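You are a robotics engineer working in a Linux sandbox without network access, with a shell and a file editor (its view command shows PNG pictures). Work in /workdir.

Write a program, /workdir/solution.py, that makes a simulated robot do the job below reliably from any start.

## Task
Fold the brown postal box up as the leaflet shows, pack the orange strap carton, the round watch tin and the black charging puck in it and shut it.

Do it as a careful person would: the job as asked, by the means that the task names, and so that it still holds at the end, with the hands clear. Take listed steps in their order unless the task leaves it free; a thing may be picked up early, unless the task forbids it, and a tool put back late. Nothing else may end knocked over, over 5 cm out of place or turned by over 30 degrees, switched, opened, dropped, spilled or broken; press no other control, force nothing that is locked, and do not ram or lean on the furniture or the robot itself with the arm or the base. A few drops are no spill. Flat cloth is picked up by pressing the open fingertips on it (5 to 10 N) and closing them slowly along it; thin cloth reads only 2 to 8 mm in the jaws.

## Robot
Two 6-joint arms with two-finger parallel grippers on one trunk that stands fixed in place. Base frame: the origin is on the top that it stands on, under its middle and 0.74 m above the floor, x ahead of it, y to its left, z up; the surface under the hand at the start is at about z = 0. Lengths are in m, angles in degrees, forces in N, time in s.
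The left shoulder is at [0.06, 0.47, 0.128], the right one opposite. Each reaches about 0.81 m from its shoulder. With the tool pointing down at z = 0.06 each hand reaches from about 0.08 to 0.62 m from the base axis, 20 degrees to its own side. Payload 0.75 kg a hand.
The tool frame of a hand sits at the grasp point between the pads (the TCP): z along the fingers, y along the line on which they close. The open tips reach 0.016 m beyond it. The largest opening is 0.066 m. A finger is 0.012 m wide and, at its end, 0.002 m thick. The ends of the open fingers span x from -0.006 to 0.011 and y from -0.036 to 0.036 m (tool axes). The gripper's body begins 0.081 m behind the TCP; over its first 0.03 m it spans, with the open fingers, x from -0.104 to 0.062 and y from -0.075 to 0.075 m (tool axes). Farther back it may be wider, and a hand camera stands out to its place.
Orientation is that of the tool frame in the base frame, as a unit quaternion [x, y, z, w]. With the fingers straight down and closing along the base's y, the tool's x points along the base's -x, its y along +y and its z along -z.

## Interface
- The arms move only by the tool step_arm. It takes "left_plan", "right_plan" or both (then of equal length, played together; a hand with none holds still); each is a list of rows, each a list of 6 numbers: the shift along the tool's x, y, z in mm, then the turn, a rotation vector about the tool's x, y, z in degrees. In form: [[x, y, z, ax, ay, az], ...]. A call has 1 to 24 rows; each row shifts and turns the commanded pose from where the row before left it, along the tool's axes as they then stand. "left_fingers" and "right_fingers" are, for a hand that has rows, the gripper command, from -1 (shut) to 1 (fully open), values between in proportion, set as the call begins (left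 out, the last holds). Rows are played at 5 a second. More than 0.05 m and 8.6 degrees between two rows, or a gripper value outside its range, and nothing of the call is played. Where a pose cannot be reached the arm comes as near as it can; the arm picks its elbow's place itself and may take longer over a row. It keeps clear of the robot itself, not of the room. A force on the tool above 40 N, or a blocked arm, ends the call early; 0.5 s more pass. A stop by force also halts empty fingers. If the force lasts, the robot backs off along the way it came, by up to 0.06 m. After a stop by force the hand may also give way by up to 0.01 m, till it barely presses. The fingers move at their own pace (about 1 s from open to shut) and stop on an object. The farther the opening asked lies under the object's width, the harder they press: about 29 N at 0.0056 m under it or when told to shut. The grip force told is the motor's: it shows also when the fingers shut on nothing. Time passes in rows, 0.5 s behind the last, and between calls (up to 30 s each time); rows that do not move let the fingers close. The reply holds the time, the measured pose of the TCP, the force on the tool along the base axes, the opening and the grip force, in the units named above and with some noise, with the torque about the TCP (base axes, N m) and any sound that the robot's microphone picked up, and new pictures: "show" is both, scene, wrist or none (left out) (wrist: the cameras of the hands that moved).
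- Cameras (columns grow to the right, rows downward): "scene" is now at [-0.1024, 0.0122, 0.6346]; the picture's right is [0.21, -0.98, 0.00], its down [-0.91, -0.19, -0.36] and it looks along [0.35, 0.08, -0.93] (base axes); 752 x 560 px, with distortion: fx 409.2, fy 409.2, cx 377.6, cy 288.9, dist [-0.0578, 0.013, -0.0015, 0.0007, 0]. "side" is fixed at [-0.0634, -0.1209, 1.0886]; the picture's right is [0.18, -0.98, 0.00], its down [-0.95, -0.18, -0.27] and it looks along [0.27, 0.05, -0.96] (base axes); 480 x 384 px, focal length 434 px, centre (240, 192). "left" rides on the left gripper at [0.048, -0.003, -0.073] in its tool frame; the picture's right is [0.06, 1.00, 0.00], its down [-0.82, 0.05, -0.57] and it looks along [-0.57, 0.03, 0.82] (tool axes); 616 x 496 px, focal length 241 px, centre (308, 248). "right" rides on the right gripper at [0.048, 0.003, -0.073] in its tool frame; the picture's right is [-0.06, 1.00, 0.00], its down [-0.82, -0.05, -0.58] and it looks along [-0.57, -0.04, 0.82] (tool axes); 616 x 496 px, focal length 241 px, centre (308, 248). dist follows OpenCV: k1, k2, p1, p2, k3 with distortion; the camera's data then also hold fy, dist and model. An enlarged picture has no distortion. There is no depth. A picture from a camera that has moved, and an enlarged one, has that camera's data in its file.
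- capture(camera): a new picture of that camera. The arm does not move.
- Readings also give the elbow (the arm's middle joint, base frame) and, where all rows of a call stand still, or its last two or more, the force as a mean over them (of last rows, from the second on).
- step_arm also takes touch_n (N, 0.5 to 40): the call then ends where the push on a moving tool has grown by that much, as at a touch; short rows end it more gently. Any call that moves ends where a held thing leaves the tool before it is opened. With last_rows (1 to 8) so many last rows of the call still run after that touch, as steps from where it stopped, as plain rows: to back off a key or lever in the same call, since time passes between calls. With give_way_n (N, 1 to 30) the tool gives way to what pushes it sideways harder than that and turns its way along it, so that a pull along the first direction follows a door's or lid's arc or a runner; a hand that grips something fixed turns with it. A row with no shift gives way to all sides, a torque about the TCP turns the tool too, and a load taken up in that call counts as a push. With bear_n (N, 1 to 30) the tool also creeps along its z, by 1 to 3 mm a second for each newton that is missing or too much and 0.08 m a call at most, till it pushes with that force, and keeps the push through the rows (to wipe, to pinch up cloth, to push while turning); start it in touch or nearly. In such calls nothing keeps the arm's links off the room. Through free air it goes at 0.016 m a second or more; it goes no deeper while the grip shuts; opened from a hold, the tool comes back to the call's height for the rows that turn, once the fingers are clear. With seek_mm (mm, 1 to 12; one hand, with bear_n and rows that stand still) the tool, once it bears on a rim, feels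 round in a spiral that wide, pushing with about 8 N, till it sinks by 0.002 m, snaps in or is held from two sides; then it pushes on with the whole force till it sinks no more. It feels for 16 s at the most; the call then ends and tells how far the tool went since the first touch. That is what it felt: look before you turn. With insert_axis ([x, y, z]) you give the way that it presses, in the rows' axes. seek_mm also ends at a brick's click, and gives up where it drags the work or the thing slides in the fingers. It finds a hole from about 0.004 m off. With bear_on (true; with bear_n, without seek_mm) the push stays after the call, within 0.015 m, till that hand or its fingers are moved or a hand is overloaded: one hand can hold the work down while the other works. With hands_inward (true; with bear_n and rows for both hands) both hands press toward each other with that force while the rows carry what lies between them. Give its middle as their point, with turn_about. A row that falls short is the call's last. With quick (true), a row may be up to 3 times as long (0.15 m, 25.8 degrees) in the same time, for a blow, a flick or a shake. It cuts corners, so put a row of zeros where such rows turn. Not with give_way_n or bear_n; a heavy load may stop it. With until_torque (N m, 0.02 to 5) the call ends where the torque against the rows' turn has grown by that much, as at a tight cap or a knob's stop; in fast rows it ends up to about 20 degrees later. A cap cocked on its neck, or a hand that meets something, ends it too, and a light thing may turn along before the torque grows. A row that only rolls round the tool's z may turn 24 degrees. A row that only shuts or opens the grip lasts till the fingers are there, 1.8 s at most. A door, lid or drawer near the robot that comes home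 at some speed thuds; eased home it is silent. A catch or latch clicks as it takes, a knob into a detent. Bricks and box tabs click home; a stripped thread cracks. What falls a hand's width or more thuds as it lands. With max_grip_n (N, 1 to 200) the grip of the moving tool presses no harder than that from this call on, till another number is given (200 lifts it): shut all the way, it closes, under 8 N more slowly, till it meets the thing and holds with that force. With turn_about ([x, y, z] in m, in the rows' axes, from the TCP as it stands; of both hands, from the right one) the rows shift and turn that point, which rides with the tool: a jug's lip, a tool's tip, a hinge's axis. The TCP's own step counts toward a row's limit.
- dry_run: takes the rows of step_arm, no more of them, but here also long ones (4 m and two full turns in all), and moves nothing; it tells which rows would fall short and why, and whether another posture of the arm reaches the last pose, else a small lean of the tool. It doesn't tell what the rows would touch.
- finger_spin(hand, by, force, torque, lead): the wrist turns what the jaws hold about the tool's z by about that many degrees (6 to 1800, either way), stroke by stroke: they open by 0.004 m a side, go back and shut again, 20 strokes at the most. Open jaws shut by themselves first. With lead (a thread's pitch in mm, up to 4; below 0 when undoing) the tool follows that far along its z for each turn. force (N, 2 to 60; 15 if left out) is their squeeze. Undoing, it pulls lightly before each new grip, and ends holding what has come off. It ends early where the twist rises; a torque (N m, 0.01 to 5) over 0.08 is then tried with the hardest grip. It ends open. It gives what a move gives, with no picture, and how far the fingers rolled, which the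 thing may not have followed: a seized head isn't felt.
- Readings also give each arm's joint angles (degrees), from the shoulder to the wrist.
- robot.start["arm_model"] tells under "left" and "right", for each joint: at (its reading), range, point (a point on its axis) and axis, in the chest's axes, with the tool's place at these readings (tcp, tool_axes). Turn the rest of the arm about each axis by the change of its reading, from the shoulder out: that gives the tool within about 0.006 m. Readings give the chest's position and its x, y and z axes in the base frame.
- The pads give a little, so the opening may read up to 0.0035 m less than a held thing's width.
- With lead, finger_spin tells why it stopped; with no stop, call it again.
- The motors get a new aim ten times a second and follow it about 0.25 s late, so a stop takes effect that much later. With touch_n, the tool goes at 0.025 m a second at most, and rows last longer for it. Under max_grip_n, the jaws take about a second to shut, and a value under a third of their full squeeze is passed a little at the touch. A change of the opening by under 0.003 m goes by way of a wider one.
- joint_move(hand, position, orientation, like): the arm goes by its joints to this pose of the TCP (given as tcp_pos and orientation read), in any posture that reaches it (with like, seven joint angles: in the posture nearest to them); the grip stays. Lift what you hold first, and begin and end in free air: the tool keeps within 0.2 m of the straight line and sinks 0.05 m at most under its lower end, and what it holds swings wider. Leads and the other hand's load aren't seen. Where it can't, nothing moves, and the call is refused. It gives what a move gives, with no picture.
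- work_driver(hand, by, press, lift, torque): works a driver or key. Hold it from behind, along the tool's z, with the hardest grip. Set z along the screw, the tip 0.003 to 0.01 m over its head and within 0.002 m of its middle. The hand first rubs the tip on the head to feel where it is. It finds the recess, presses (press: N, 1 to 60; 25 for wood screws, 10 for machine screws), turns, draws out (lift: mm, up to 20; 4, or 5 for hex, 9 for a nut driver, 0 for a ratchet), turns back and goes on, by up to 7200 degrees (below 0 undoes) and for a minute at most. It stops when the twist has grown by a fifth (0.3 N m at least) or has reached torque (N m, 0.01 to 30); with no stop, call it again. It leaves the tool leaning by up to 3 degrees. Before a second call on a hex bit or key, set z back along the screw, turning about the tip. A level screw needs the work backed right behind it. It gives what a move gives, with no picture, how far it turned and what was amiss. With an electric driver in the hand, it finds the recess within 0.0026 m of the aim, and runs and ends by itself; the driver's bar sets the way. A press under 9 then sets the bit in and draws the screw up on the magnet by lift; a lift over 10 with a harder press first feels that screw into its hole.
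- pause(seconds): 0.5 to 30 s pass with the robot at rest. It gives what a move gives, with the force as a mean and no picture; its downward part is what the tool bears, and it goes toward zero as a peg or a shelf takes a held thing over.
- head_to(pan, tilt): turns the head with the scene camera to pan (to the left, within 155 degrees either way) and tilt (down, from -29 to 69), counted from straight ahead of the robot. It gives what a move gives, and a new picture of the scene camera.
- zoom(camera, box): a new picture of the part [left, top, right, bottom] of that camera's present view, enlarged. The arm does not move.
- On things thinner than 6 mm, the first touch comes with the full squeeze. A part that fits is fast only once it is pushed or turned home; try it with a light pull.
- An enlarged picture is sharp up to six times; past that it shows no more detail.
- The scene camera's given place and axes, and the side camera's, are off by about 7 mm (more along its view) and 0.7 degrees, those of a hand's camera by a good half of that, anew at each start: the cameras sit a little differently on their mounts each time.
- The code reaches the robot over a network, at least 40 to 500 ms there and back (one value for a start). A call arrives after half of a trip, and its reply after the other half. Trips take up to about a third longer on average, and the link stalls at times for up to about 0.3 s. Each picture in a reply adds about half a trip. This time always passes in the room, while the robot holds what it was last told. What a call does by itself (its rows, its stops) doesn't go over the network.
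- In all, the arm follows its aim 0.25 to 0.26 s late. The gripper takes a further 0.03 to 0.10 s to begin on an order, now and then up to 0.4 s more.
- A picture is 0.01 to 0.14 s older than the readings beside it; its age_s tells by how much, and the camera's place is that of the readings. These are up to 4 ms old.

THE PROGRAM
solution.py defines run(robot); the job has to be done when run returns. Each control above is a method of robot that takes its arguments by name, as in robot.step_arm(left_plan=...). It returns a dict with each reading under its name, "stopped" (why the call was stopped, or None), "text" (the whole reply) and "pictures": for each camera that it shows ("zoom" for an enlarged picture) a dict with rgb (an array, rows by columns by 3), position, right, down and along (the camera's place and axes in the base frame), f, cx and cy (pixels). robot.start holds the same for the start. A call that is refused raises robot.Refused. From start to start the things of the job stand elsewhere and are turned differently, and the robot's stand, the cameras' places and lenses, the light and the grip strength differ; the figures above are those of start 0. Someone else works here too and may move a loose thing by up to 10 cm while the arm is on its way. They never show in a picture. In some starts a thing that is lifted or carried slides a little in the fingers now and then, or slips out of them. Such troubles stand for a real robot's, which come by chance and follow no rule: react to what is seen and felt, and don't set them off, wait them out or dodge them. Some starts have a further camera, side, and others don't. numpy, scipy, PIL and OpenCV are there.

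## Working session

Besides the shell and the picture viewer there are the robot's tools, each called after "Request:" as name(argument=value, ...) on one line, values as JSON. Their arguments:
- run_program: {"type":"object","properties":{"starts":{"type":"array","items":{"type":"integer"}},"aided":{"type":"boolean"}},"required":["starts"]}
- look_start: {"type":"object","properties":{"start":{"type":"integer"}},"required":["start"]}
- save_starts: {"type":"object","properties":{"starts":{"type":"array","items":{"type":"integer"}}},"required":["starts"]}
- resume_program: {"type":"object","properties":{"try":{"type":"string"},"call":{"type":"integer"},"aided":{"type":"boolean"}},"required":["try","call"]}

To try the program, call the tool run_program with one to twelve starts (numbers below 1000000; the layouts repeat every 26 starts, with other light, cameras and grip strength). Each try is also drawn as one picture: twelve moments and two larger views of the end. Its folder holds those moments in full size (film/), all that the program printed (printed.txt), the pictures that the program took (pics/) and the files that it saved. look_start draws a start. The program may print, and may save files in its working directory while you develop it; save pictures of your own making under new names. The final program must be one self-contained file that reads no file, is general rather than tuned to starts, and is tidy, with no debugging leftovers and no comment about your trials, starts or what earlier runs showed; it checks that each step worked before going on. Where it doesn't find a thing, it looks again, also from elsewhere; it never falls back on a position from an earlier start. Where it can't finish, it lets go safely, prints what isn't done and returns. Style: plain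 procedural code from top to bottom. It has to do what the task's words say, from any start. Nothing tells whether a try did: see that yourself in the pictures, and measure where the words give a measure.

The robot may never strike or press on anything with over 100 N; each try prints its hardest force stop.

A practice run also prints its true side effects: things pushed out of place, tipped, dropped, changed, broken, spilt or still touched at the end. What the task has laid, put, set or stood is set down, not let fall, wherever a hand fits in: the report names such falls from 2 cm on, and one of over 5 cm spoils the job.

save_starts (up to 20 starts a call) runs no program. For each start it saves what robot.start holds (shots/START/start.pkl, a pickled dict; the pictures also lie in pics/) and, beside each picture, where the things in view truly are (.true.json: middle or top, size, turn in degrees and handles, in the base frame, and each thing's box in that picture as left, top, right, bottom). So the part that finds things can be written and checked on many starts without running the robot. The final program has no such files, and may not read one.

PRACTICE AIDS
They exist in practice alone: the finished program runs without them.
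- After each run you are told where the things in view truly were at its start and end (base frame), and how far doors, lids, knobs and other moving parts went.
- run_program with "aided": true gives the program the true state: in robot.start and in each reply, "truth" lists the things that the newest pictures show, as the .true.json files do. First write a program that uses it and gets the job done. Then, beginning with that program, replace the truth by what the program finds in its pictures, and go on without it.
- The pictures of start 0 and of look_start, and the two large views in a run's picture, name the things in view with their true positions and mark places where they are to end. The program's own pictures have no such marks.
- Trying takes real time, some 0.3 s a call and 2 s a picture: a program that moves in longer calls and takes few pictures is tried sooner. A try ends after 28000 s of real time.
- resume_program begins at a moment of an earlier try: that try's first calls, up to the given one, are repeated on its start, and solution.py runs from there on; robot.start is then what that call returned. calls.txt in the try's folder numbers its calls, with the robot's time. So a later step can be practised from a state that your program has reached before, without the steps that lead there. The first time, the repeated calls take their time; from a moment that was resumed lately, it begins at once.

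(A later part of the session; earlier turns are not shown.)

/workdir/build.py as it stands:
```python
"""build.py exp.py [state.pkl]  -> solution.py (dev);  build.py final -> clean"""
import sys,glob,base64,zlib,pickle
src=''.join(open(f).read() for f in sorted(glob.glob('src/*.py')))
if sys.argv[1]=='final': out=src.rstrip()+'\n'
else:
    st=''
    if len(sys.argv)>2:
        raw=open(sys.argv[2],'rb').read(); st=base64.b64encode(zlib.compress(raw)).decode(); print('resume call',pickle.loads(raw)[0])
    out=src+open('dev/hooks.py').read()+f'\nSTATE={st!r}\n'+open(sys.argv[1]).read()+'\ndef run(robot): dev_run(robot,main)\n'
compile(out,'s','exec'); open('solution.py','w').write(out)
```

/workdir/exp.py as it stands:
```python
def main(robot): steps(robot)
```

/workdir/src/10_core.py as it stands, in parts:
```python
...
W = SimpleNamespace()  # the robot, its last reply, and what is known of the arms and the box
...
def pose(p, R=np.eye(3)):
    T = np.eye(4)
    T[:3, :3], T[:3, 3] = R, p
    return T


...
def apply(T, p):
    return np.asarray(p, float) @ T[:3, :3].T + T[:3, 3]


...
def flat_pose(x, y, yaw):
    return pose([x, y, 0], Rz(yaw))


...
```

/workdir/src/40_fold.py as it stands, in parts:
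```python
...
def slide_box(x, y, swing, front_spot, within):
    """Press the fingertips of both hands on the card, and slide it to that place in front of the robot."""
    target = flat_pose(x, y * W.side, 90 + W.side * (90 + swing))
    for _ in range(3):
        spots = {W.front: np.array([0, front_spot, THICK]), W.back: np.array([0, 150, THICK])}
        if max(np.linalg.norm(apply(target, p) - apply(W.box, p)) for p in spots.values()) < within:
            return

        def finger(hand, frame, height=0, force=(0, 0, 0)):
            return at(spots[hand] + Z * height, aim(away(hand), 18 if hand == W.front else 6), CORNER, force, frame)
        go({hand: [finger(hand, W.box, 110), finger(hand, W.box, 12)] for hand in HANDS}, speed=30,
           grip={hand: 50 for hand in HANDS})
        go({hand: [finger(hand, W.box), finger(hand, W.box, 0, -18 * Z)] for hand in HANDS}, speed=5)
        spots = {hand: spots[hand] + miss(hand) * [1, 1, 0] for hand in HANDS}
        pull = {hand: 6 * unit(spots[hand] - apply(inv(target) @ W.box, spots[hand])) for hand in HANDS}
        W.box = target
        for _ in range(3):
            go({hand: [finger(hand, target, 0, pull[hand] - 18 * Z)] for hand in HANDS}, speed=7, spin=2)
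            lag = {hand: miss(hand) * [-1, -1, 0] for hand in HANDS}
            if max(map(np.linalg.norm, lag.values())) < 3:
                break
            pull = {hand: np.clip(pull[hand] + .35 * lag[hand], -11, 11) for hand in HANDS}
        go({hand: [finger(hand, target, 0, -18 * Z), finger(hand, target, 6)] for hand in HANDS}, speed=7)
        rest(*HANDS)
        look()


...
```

View /workdir/runs/052_start16/film.png

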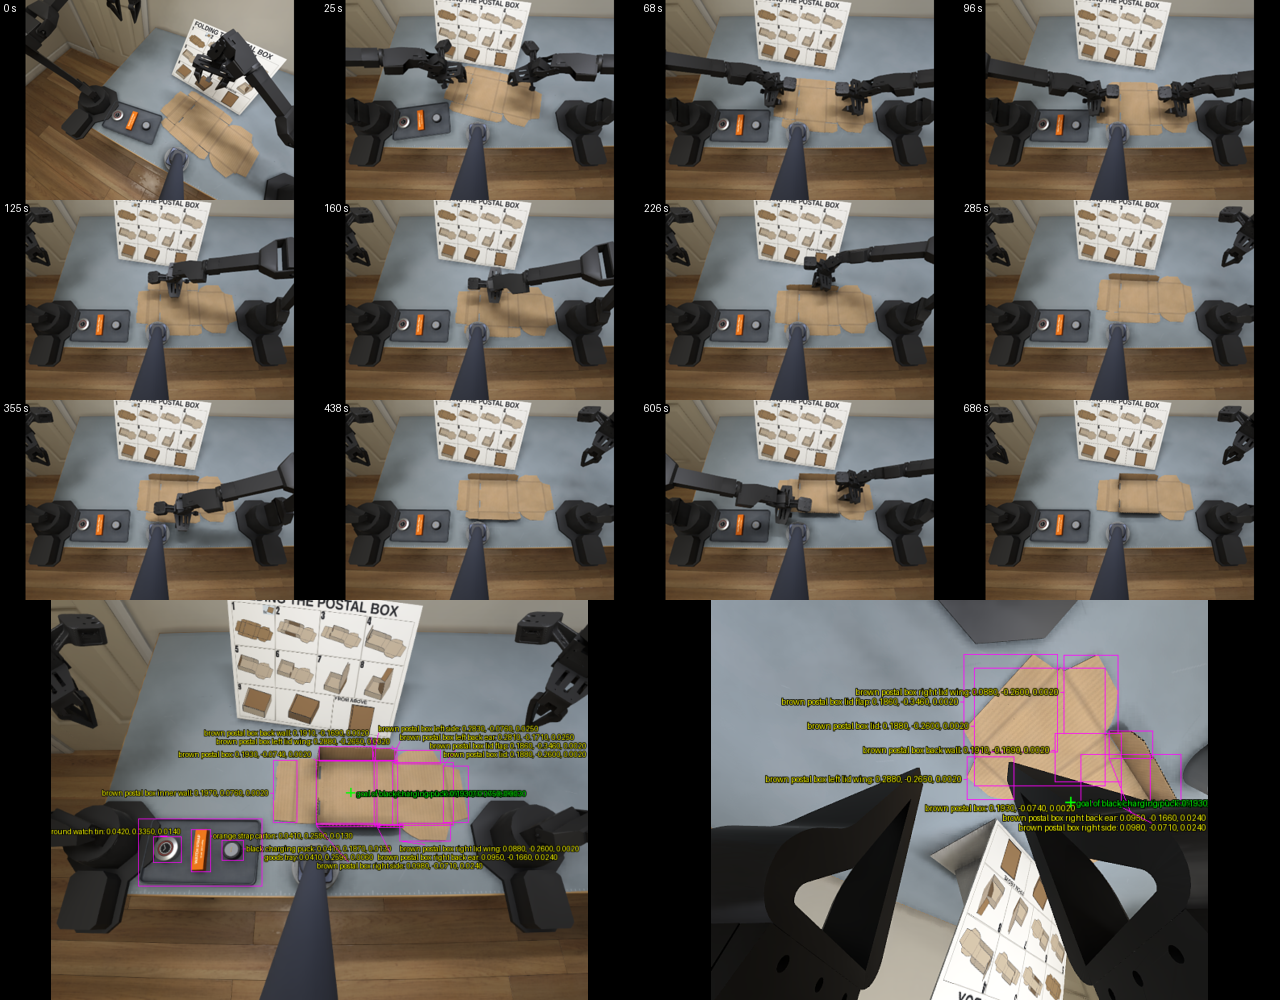

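```bash
cd /workdir; python3 - <<'E'
s=open('src/40_fold.py').read()
s=s.replace('''    target = flat_pose(x, y * W.side, 90 + W.side * (90 + swing))
    for _ in range(3):
''','''    place = flat_pose(x, y * W.side, 90 + W.side * (90 + swing))
    for _ in range(4):
''')
s=s.replace('''        if max(np.linalg.norm(apply(target, p) - apply(W.box, p)) for p in spots.values()) < within:
            return
''','''        if max(np.linalg.norm(apply(place, p) - apply(W.box, p)) for p in spots.values()) < within:
            return
        # straight away from the tray first, so that the blank's corners do not sweep it along
        aside = (place - W.box)[1, 3]
        target = pose(aside * Y) @ W.box if aside * W.side < -25 else place
''')
open('src/40_fold.py','w').write(s)
E
python3 build.py exp.py
```

```text
(no output)
```

Request:
run_program(starts=[6,1,16,13,19], aided=true)

```text
start 6: the program ran to its end; ended at 1174 s after 723 calls; force stops 1, the hardest at 47 N; side effects: none; picture: runs/053_start6/film.png
truly, at the start (base frame, m): brown postal box middle [0.168, 0.054, 0.002], turned 2.0 degrees; orange strap carton middle [0.158, -0.253, 0.013], turned -116.0 degrees; brown postal box inside top [0.168, 0.056, 0.003], turned 2.0 degrees; round watch tin middle [0.224, -0.29, 0.014], turned -119.0 degrees; black charging puck middle [0.095, -0.218, 0.013], turned -119.0 degrees; brown postal box right lid wing middle [0.26, 0.247, 0.002], turned to 0.0 degrees (shut 90.0, open 0.0); goods tray middle [0.158, -0.253, 0.006], turned -119.0 degrees; brown postal box lid flap middle [0.157, 0.326, 0.002], turned to 0.0 degrees (shut 90.0, open 0.0); brown postal box lid middle [0.16, 0.24, 0.002], turned to 0.0 degrees (shut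 90.0, open 0.0); brown postal box right back ear middle [0.274, 0.154, 0.002], turned to 0.0 degrees (shut 90.0, open 0.0)
truly, at the end (base frame, m): brown postal box middle [0.161, -0.025, 0.002], turned 1.0 degrees; orange strap carton middle [0.155, -0.027, 0.012], turned -88.0 degrees; brown postal box inside top [0.161, -0.024, 0.003], turned 1.0 degrees; round watch tin middle [0.202, -0.012, 0.013], turned -154.0 degrees; black charging puck middle [0.116, -0.015, 0.012], turned -153.0 degrees; goods tray middle [0.158, -0.253, 0.006], turned -119.0 degrees; brown postal box wall top middle [0.163, -0.094, 0.05], turned to 90.4 degrees (shut 90.0, open 0.0); brown postal box right front ear middle [0.22, -0.092, 0.026], turned to 89.6 degrees (shut 90.0, open 0.0); brown postal box front wall middle [0.163, -0.097, 0.026], turned to 89.4 degrees (shut 90.0, open 0.0); brown postal box inner wall middle [0.163, -0.09, 0.026], turned to 88.7 degrees (shut 90.0, open 0.0); brown postal box lid flap middle [0.162, -0.086, 0.028], turned to 86.1 degrees (shut 90.0, open 0.0); brown postal box left front ear middle [0.105, -0.095, 0.026], turned to 89.6 degrees (shut 90.0, open 0.0); brown postal box right back ear middle [0.219, 0.045, 0.026], turned to 89.4 degrees (shut 90.0, open 0.0); brown postal box back wall middle [0.159, 0.047, 0.026], turned to 87.4 degrees (shut 90.0, open 0.0); brown postal box lid middle [0.161, -0.018, 0.048], turned to 93.5 degrees (shut 90.0, open 0.0); brown postal box right side middle [0.248, -0.023, 0.026], turned to 89.3 degrees (shut 90.0, open 0.0)
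truly, parts that move: brown postal box right lid wing turns from 90 (shut) to 0 (open) degrees: 0 at the start, 0 to 148.8 on the way, 88.2 at the end; brown postal box lid flap turns from 90 (shut) to 0 (open) degrees: 0 at the start, -34.4 to 119.1 on the way, 86.1 at the end; brown postal box lid turns from 90 (shut) to 0 (open) degrees: 0 at the start, -5.5 to 93.5 on the way, 93.5 at the end; brown postal box right back ear turns from 90 (shut) to 0 (open) degrees: 0 at the start, -5.3 to 147.5 on the way, 89.4 at the end; brown postal box left lid wing turns from 90 (shut) to 0 (open) degrees: 0 at the start, 0 to 146.8 on the way, 87.7 at the end; brown postal box back wall turns from 90 (shut) to 0 (open) degrees: -0 at the start, -2.9 to 90.5 on the way, 87.4 at the end; brown postal box left back ear turns from 90 (shut) to 0 (open) degrees: 0 at the start, -5.5 to 147.4 on the way, 89.4 at the end; brown postal box inner wall turns from 90 (shut) to 0 (open) degrees: 0 at the start, -0.4 to 108.8 on the way, 88.7 at the end
== mark 10 call 723 t 1174.4

start 1: the program ran to its end; ended at 889 s after 452 calls; force stops 5, the hardest at 40 N; side effects: none; picture: runs/053_start1/film.png
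truly, at the start (base frame, m): brown postal box middle [0.219, -0.103, 0.002], turned -178.0 degrees; orange strap carton middle [0.136, 0.248, 0.013], turned -176.0 degrees; brown postal box inside top [0.219, -0.105, 0.003], turned -178.0 degrees; round watch tin middle [0.137, 0.172, 0.014], turned -179.0 degrees; black charging puck middle [0.134, 0.32, 0.013], turned -179.0 degrees; brown postal box left front ear middle [0.326, -0.002, 0.002], turned to -0.0 degrees (shut 90.0, open 0.0); postal box leaflet middle [0.465, 0.042, 0.133], turned -90.0 degrees; brown postal box front wall middle [0.215, -0.008, 0.002], turned to -0.0 degrees (shut 90.0, open 0.0); brown postal box wall top middle [0.214, 0.02, 0.002], turned to -0.0 degrees (shut 90.0, open 0.0); brown postal box inner wall middle [0.213, 0.047, 0.002], turned to 0.0 degrees (shut 90.0, open 0.0); brown postal box left side middle [0.33, -0.099, 0.002], turned to 0.0 degrees (shut 90.0, open 0.0); brown postal box right front ear middle [0.105, -0.01, 0.002], turned to -0.0 degrees (shut 90.0, open 0.0); brown postal box left back ear middle [0.333, -0.194, 0.002], turned to 0.0 degrees (shut 90.0, open 0.0); brown postal box back wall middle [0.223, -0.199, 0.002], turned to -0.0 degrees (shut 90.0, open 0.0); brown postal box right side middle [0.108, -0.108, 0.002], turned to 0.0 degrees (shut 90.0, open 0.0); brown postal box right back ear middle [0.112, -0.203, 0.002], turned to 0.0 degrees (shut 90.0, open 0.0)
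truly, at the end (base frame, m): brown postal box middle [0.178, -0.044, 0.002], turned -180.0 degrees; orange strap carton middle [0.136, 0.248, 0.013], turned -176.0 degrees; brown postal box inside top [0.178, -0.046, 0.003], turned -180.0 degrees; round watch tin middle [0.137, 0.172, 0.014], turned -179.0 degrees; black charging puck middle [0.134, 0.32, 0.013], turned -179.0 degrees; brown postal box lid flap middle [0.18, -0.316, 0.002], turned to 0.6 degrees (shut 90.0, open 0.0); brown postal box left lid wing middle [0.28, -0.232, 0.002], turned to 0.5 degrees (shut 90.0, open 0.0); brown postal box lid middle [0.18, -0.23, 0.002], turned to 0.0 degrees (shut 90.0, open 0.0); goods tray middle [0.136, 0.248, 0.006], turned -179.0 degrees; brown postal box right lid wing middle [0.079, -0.234, 0.002], turned to 0.3 degrees (shut 90.0, open 0.0); brown postal box left back ear middle [0.238, -0.114, 0.025], turned to 85.4 degrees (shut 90.0, open 0.0); brown postal box back wall middle [0.179, -0.14, 0.002], turned to -0.0 degrees (shut 90.0, open 0.0); brown postal box right back ear middle [0.12, -0.115, 0.025], turned to 85.1 degrees (shut 90.0, open 0.0); brown postal box left side middle [0.265, -0.043, 0.026], turned to 90.1 degrees (shut 90.0, open 0.0); brown postal box wall top middle [0.178, 0.025, 0.05], turned to 88.7 degrees (shut 90.0, open 0.0); brown postal box left front ear middle [0.235, 0.025, 0.026], turned to 89.6 degrees (shut 90.0, open 0.0)
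truly, parts that move: brown postal box left front ear turns from 90 (shut) to 0 (open) degrees: -0 at the start, -6.7 to 147.5 on the way, 89.6 at the end; brown postal box front wall turns from 90 (shut) to 0 (open) degrees: -0 at the start, -0.3 to 91.1 on the way, 89.4 at the end; brown postal box wall top turns from 90 (shut) to 0 (open) degrees: -0 at the start, -0.3 to 95.9 on the way, 88.7 at the end; brown postal box inner wall turns from 90 (shut) to 0 (open) degrees: 0 at the start, -0.2 to 108 on the way, 90.4 at the end; brown postal box left side turns from 90 (shut) to 0 (open) degrees: 0 at the start, 0 to 139.2 on the way, 90.1 at the end; brown postal box right front ear turns from 90 (shut) to 0 (open) degrees: -0 at the start, -5.5 to 148.1 on the way, 89.6 at the end; brown postal box left back ear turns from 90 (shut) to 0 (open) degrees: 0 at the start, -6.7 to 146.5 on the way, 85.4 at the end; brown postal box back wall turns from 90 (shut) to 0 (open) degrees: -0 at the start, -2.2 to 1 on the way, -0 at the end
   # end dbox 0,-1,-1 L=90 Lf=90 Lb=85 Rb=85 T=89

start 16: the program ran to its end; ended at 1436 s after 868 calls; force stops 3, the hardest at 40 N; side effects: none; picture: runs/053_start16/film.png
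truly, at the start (base frame, m): brown postal box middle [0.211, -0.019, 0.002], turned 165.0 degrees; orange strap carton middle [0.063, 0.259, 0.013], turned 11.0 degrees; brown postal box inside top [0.211, -0.021, 0.003], turned 165.0 degrees; round watch tin middle [0.052, 0.334, 0.014], turned 8.0 degrees; black charging puck middle [0.074, 0.188, 0.013], turned 8.0 degrees; brown postal box left front ear middle [0.343, 0.047, 0.002], turned to -0.0 degrees (shut 90.0, open 0.0); brown postal box left side middle [0.318, -0.048, 0.002], turned to 0.0 degrees (shut 90.0, open 0.0); postal box leaflet middle [0.471, -0.005, 0.133], turned -100.0 degrees; brown postal box front wall middle [0.236, 0.074, 0.002], turned to -0.0 degrees (shut 90.0, open 0.0); brown postal box wall top middle [0.243, 0.1, 0.002], turned to -0.0 degrees (shut 90.0, open 0.0); brown postal box inner wall middle [0.25, 0.126, 0.002], turned to 0.0 degrees (shut 90.0, open 0.0); brown postal box left back ear middle [0.293, -0.139, 0.002], turned to 0.0 degrees (shut 90.0, open 0.0); brown postal box back wall middle [0.186, -0.111, 0.002], turned to -0.0 degrees (shut 90.0, open 0.0); brown postal box right front ear middle [0.13, 0.104, 0.002], turned to -0.0 degrees (shut 90.0, open 0.0); brown postal box right side middle [0.104, 0.01, 0.002], turned to 0.0 degrees (shut 90.0, open 0.0); brown postal box right back ear middle [0.08, -0.082, 0.002], turned to 0.0 degrees (shut 90.0, open 0.0)
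truly, at the end (base frame, m): brown postal box middle [0.16, 0.015, 0.002], turned -178.0 degrees; orange strap carton middle [0.155, 0.013, 0.012], turned -88.0 degrees; brown postal box inside top [0.16, 0.014, 0.003], turned -178.0 degrees; round watch tin middle [0.203, 0.004, 0.013], turned 85.0 degrees; black charging puck middle [0.112, 0.002, 0.012], turned 65.0 degrees; goods tray middle [0.063, 0.259, 0.006], turned 8.0 degrees; brown postal box wall top middle [0.158, 0.084, 0.049], turned to 91.4 degrees (shut 90.0, open 0.0); brown postal box left front ear middle [0.215, 0.086, 0.026], turned to 89.6 degrees (shut 90.0, open 0.0); brown postal box front wall middle [0.158, 0.087, 0.026], turned to 89.4 degrees (shut 90.0, open 0.0); brown postal box inner wall middle [0.158, 0.08, 0.026], turned to 87.7 degrees (shut 90.0, open 0.0); brown postal box lid flap middle [0.158, 0.076, 0.027], turned to 85.9 degrees (shut 90.0, open 0.0); brown postal box left back ear middle [0.221, -0.051, 0.026], turned to 89.4 degrees (shut 90.0, open 0.0); brown postal box back wall middle [0.162, -0.057, 0.026], turned to 87.4 degrees (shut 90.0, open 0.0); brown postal box right front ear middle [0.1, 0.082, 0.026], turned to 89.6 degrees (shut 90.0, open 0.0); brown postal box right back ear middle [0.102, -0.055, 0.026], turned to 89.4 degrees (shut 90.0, open 0.0); brown postal box left side middle [0.246, 0.018, 0.026], turned to 89.4 degrees (shut 90.0, open 0.0)
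truly, parts that move: brown postal box left front ear turns from 90 (shut) to 0 (open) degrees: -0 at the start, -6 to 147.3 on the way, 89.6 at the end; brown postal box left side turns from 90 (shut) to 0 (open) degrees: 0 at the start, 0 to 138.8 on the way, 89.4 at the end; brown postal box front wall turns from 90 (shut) to 0 (open) degrees: -0 at the start, -0.2 to 91.1 on the way, 89.4 at the end; brown postal box wall top turns from 90 (shut) to 0 (open) degrees: -0 at the start, -0.4 to 93.9 on the way, 91.4 at the end; brown postal box inner wall turns from 90 (shut) to 0 (open) degrees: 0 at the start, -0.3 to 107.1 on the way, 87.7 at the end; brown postal box left back ear turns from 90 (shut) to 0 (open) degrees: 0 at the start, -6.2 to 147.3 on the way, 89.4 at the end; brown postal box back wall turns from 90 (shut) to 0 (open) degrees: -0 at the start, -4 to 90.6 on the way, 87.4 at the end; brown postal box right front ear turns from 90 (shut) to 0 (open) degrees: -0 at the start, -4.4 to 147.5 on the way, 89.6 at the end
== mark 10 call 868 t 1436.0

start 13: the program ran to its end; ended at 893 s after 584 calls; force stops 1, the hardest at 40 N; side effects: none; picture: runs/053_start13/film.png
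truly, at the start (base frame, m): brown postal box middle [0.183, -0.071, 0.002], turned 157.0 degrees; orange strap carton middle [0.164, 0.262, 0.013], turned 138.0 degrees; brown postal box inside top [0.182, -0.072, 0.003], turned 157.0 degrees; round watch tin middle [0.11, 0.208, 0.014], turned 135.0 degrees; black charging puck middle [0.215, 0.313, 0.013], turned 135.0 degrees; brown postal box left lid wing middle [0.199, -0.284, 0.002], turned to 0.0 degrees (shut 90.0, open 0.0); brown postal box left back ear middle [0.246, -0.202, 0.002], turned to 0.0 degrees (shut 90.0, open 0.0); goods tray middle [0.164, 0.262, 0.006], turned 135.0 degrees; brown postal box lid flap middle [0.074, -0.321, 0.002], turned to 0.0 degrees (shut 90.0, open 0.0); brown postal box lid middle [0.108, -0.242, 0.002], turned to 0.0 degrees (shut 90.0, open 0.0); brown postal box left side middle [0.284, -0.115, 0.002], turned to 0.0 degrees (shut 90.0, open 0.0); brown postal box back wall middle [0.144, -0.159, 0.002], turned to -0.0 degrees (shut 90.0, open 0.0)
truly, at the end (base frame, m): brown postal box middle [0.16, 0.013, 0.002], turned -179.0 degrees; orange strap carton middle [0.164, 0.262, 0.013], turned 138.0 degrees; brown postal box inside top [0.16, 0.012, 0.003], turned -179.0 degrees; round watch tin middle [0.11, 0.208, 0.014], turned 135.0 degrees; black charging puck middle [0.215, 0.313, 0.013], turned 135.0 degrees; brown postal box lid flap middle [0.165, -0.257, 0.01], turned to 27.0 degrees (shut 90.0, open 0.0); goods tray middle [0.164, 0.262, 0.006], turned 135.0 degrees; brown postal box left lid wing middle [0.264, -0.174, 0.002], turned to 0.3 degrees (shut 90.0, open 0.0); brown postal box lid middle [0.164, -0.173, 0.002], turned to -0.0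 degrees (shut 90.0, open 0.0); brown postal box right lid wing middle [0.064, -0.178, 0.002], turned to 0.3 degrees (shut 90.0, open 0.0); brown postal box wall top middle [0.158, 0.082, 0.05], turned to 89.9 degrees (shut 90.0, open 0.0); brown postal box left front ear middle [0.216, 0.083, 0.026], turned to 89.6 degrees (shut 90.0, open 0.0); brown postal box front wall middle [0.158, 0.085, 0.026], turned to 89.4 degrees (shut 90.0, open 0.0); brown postal box inner wall middle [0.159, 0.078, 0.026], turned to 89.3 degrees (shut 90.0, open 0.0); brown postal box back wall middle [0.162, -0.083, 0.002], turned to 0.0 degrees (shut 90.0, open 0.0); brown postal box right front ear middle [0.101, 0.08, 0.026], turned to 89.6 degrees (shut 90.0, open 0.0)
truly, parts that move: brown postal box left lid wing turns from 90 (shut) to 0 (open) degrees: 0 at the start, 0 to 0.4 on the way, 0.3 at the end; brown postal box left back ear turns from 90 (shut) to 0 (open) degrees: 0 at the start, -3.8 to 147 on the way, 84.8 at the end; brown postal box lid flap turns from 90 (shut) to 0 (open) degrees: 0 at the start, 0 to 52.6 on the way, 27 at the end; brown postal box lid turns from 90 (shut) to 0 (open) degrees: 0 at the start, -0.3 to 1.3 on the way, -0 at the end; brown postal box left side turns from 90 (shut) to 0 (open) degrees: 0 at the start, 0 to 137.2 on the way, 89.9 at the end; brown postal box back wall turns from 90 (shut) to 0 (open) degrees: -0 at the start, -1.4 to 0.3 on the way, 0 at the end; brown postal box right lid wing turns from 90 (shut) to 0 (open) degrees: 0 at the start, 0 to 0.3 on the way, 0.3 at the end; brown postal box inner wall turns from 90 (shut) to 0 (open) degrees: 0 at the start, -0.2 to 107.7 on the way, 89.3 at the end
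   # end dbox -1,-1,-1 Lf=90 Rf=90 F=89 T=90 I=89 flap=27

start 19: the program ran to its end; ended at 1074 s after 708 calls; force stops 0; side effects: none; picture: runs/053_start19/film.png
truly, at the start (base frame, m): brown postal box middle [0.159, -0.068, 0.002], turned 167.0 degrees; orange strap carton middle [0.206, 0.246, 0.013], turned -4.0 degrees; brown postal box inside top [0.158, -0.069, 0.003], turned 167.0 degrees; round watch tin middle [0.215, 0.322, 0.014], turned -7.0 degrees; black charging puck middle [0.197, 0.175, 0.013], turned -7.0 degrees; goods tray middle [0.206, 0.246, 0.006], turned -7.0 degrees; brown postal box left lid wing middle [0.213, -0.274, 0.002], turned to 0.0 degrees (shut 90.0, open 0.0); brown postal box left back ear middle [0.245, -0.185, 0.002], turned to 0.0 degrees (shut 90.0, open 0.0); brown postal box lid flap middle [0.097, -0.333, 0.002], turned to 0.0 degrees (shut 90.0, open 0.0); brown postal box lid middle [0.117, -0.249, 0.002], turned to 0.0 degrees (shut 90.0, open 0.0); brown postal box inner wall middle [0.192, 0.079, 0.002], turned to 0.0 degrees (shut 90.0, open 0.0); brown postal box wall top middle [0.186, 0.052, 0.002], turned to -0.0 degrees (shut 90.0, open 0.0); postal box leaflet middle [0.492, 0.017, 0.133], turned -91.0 degrees; brown postal box left side middle [0.266, -0.092, 0.002], turned to 0.0 degrees (shut 90.0, open 0.0)
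truly, at the end (base frame, m): brown postal box middle [0.161, 0.022, 0.002], turned -179.0 degrees; orange strap carton middle [0.156, 0.019, 0.012], turned -89.0 degrees; brown postal box inside top [0.161, 0.02, 0.003], turned -179.0 degrees; round watch tin middle [0.203, 0.01, 0.013], turned 47.0 degrees; black charging puck middle [0.113, 0.008, 0.012], turned 48.0 degrees; goods tray middle [0.206, 0.246, 0.006], turned -7.0 degrees; brown postal box wall top middle [0.16, 0.09, 0.05], turned to 89.2 degrees (shut 90.0, open 0.0); brown postal box left front ear middle [0.218, 0.091, 0.026], turned to 89.6 degrees (shut 90.0, open 0.0); brown postal box front wall middle [0.16, 0.094, 0.026], turned to 89.4 degrees (shut 90.0, open 0.0); brown postal box inner wall middle [0.16, 0.087, 0.026], turned to 90.0 degrees (shut 90.0, open 0.0); brown postal box lid flap middle [0.16, 0.083, 0.028], turned to 87.8 degrees (shut 90.0, open 0.0); brown postal box right front ear middle [0.103, 0.09, 0.026], turned to 89.6 degrees (shut 90.0, open 0.0); brown postal box left back ear middle [0.221, -0.046, 0.026], turned to 89.5 degrees (shut 90.0, open 0.0); brown postal box back wall middle [0.162, -0.05, 0.026], turned to 88.6 degrees (shut 90.0, open 0.0); brown postal box right back ear middle [0.102, -0.047, 0.026], turned to 89.5 degrees (shut 90.0, open 0.0); brown postal box lid middle [0.161, 0.016, 0.049], turned to 92.1 degrees (shut 90.0, open 0.0)
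truly, parts that move: brown postal box left lid wing turns from 90 (shut) to 0 (open) degrees: 0 at the start, 0 to 148 on the way, 87.7 at the end; brown postal box left back ear turns from 90 (shut) to 0 (open) degrees: 0 at the start, -5.5 to 148.1 on the way, 89.5 at the end; brown postal box lid flap turns from 90 (shut) to 0 (open) degrees: 0 at the start, -33.5 to 118.3 on the way, 87.8 at the end; brown postal box lid turns from 90 (shut) to 0 (open) degrees: 0 at the start, -6.3 to 92.1 on the way, 92.1 at the end; brown postal box inner wall turns from 90 (shut) to 0 (open) degrees: 0 at the start, -0.4 to 107.6 on the way, 90 at the end; brown postal box wall top turns from 90 (shut) to 0 (open) degrees: -0 at the start, -0.2 to 93.2 on the way, 89.2 at the end; brown postal box left side turns from 90 (shut) to 0 (open) degrees: 0 at the start, 0 to 138.3 on the way, 89.2 at the end; brown postal box back wall turns from 90 (shut) to 0 (open) degrees: -0 at the start, -1.9 to 90.5 on the way, 88.6 at the end
== mark 10 call 708 t 1074.4
```

```bash
cd /workdir; wc -l src/*.py dev/*.py; ls runs | tail -12
```

```text
   302 src/10_core.py
   225 src/20_calib.py
   185 src/30_box.py
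   359 src/40_fold.py
   211 src/50_pack.py
    48 src/60_shut.py
   117 src/70_run.py
    42 dev/base.py
    66 dev/dry.py
     6 dev/forces.py
    23 dev/geom.py
   145 dev/hooks.py
    27 dev/kin0.py
    43 dev/lib0.py
     4 dev/load.py
    22 dev/montage.py
    70 dev/move0.py
    13 dev/ov.py
    17 dev/pry.py
     9 dev/t.py
    26 dev/t1.py
    12 dev/t2.py
    13 dev/t3.py
    11 dev/t4.py
    10 dev/t5.py
    15 dev/t_cal.py
     9 dev/t_edge.py
    12 dev/t_goods.py
    19 dev/t_track.py
    53 dev/vis0.py
  2114 total
051_start0
052_start0
052_start1
052_start16
052_start2
052_start3
052_start6
053_start1
053_start13
053_start16
053_start19
053_start6
```

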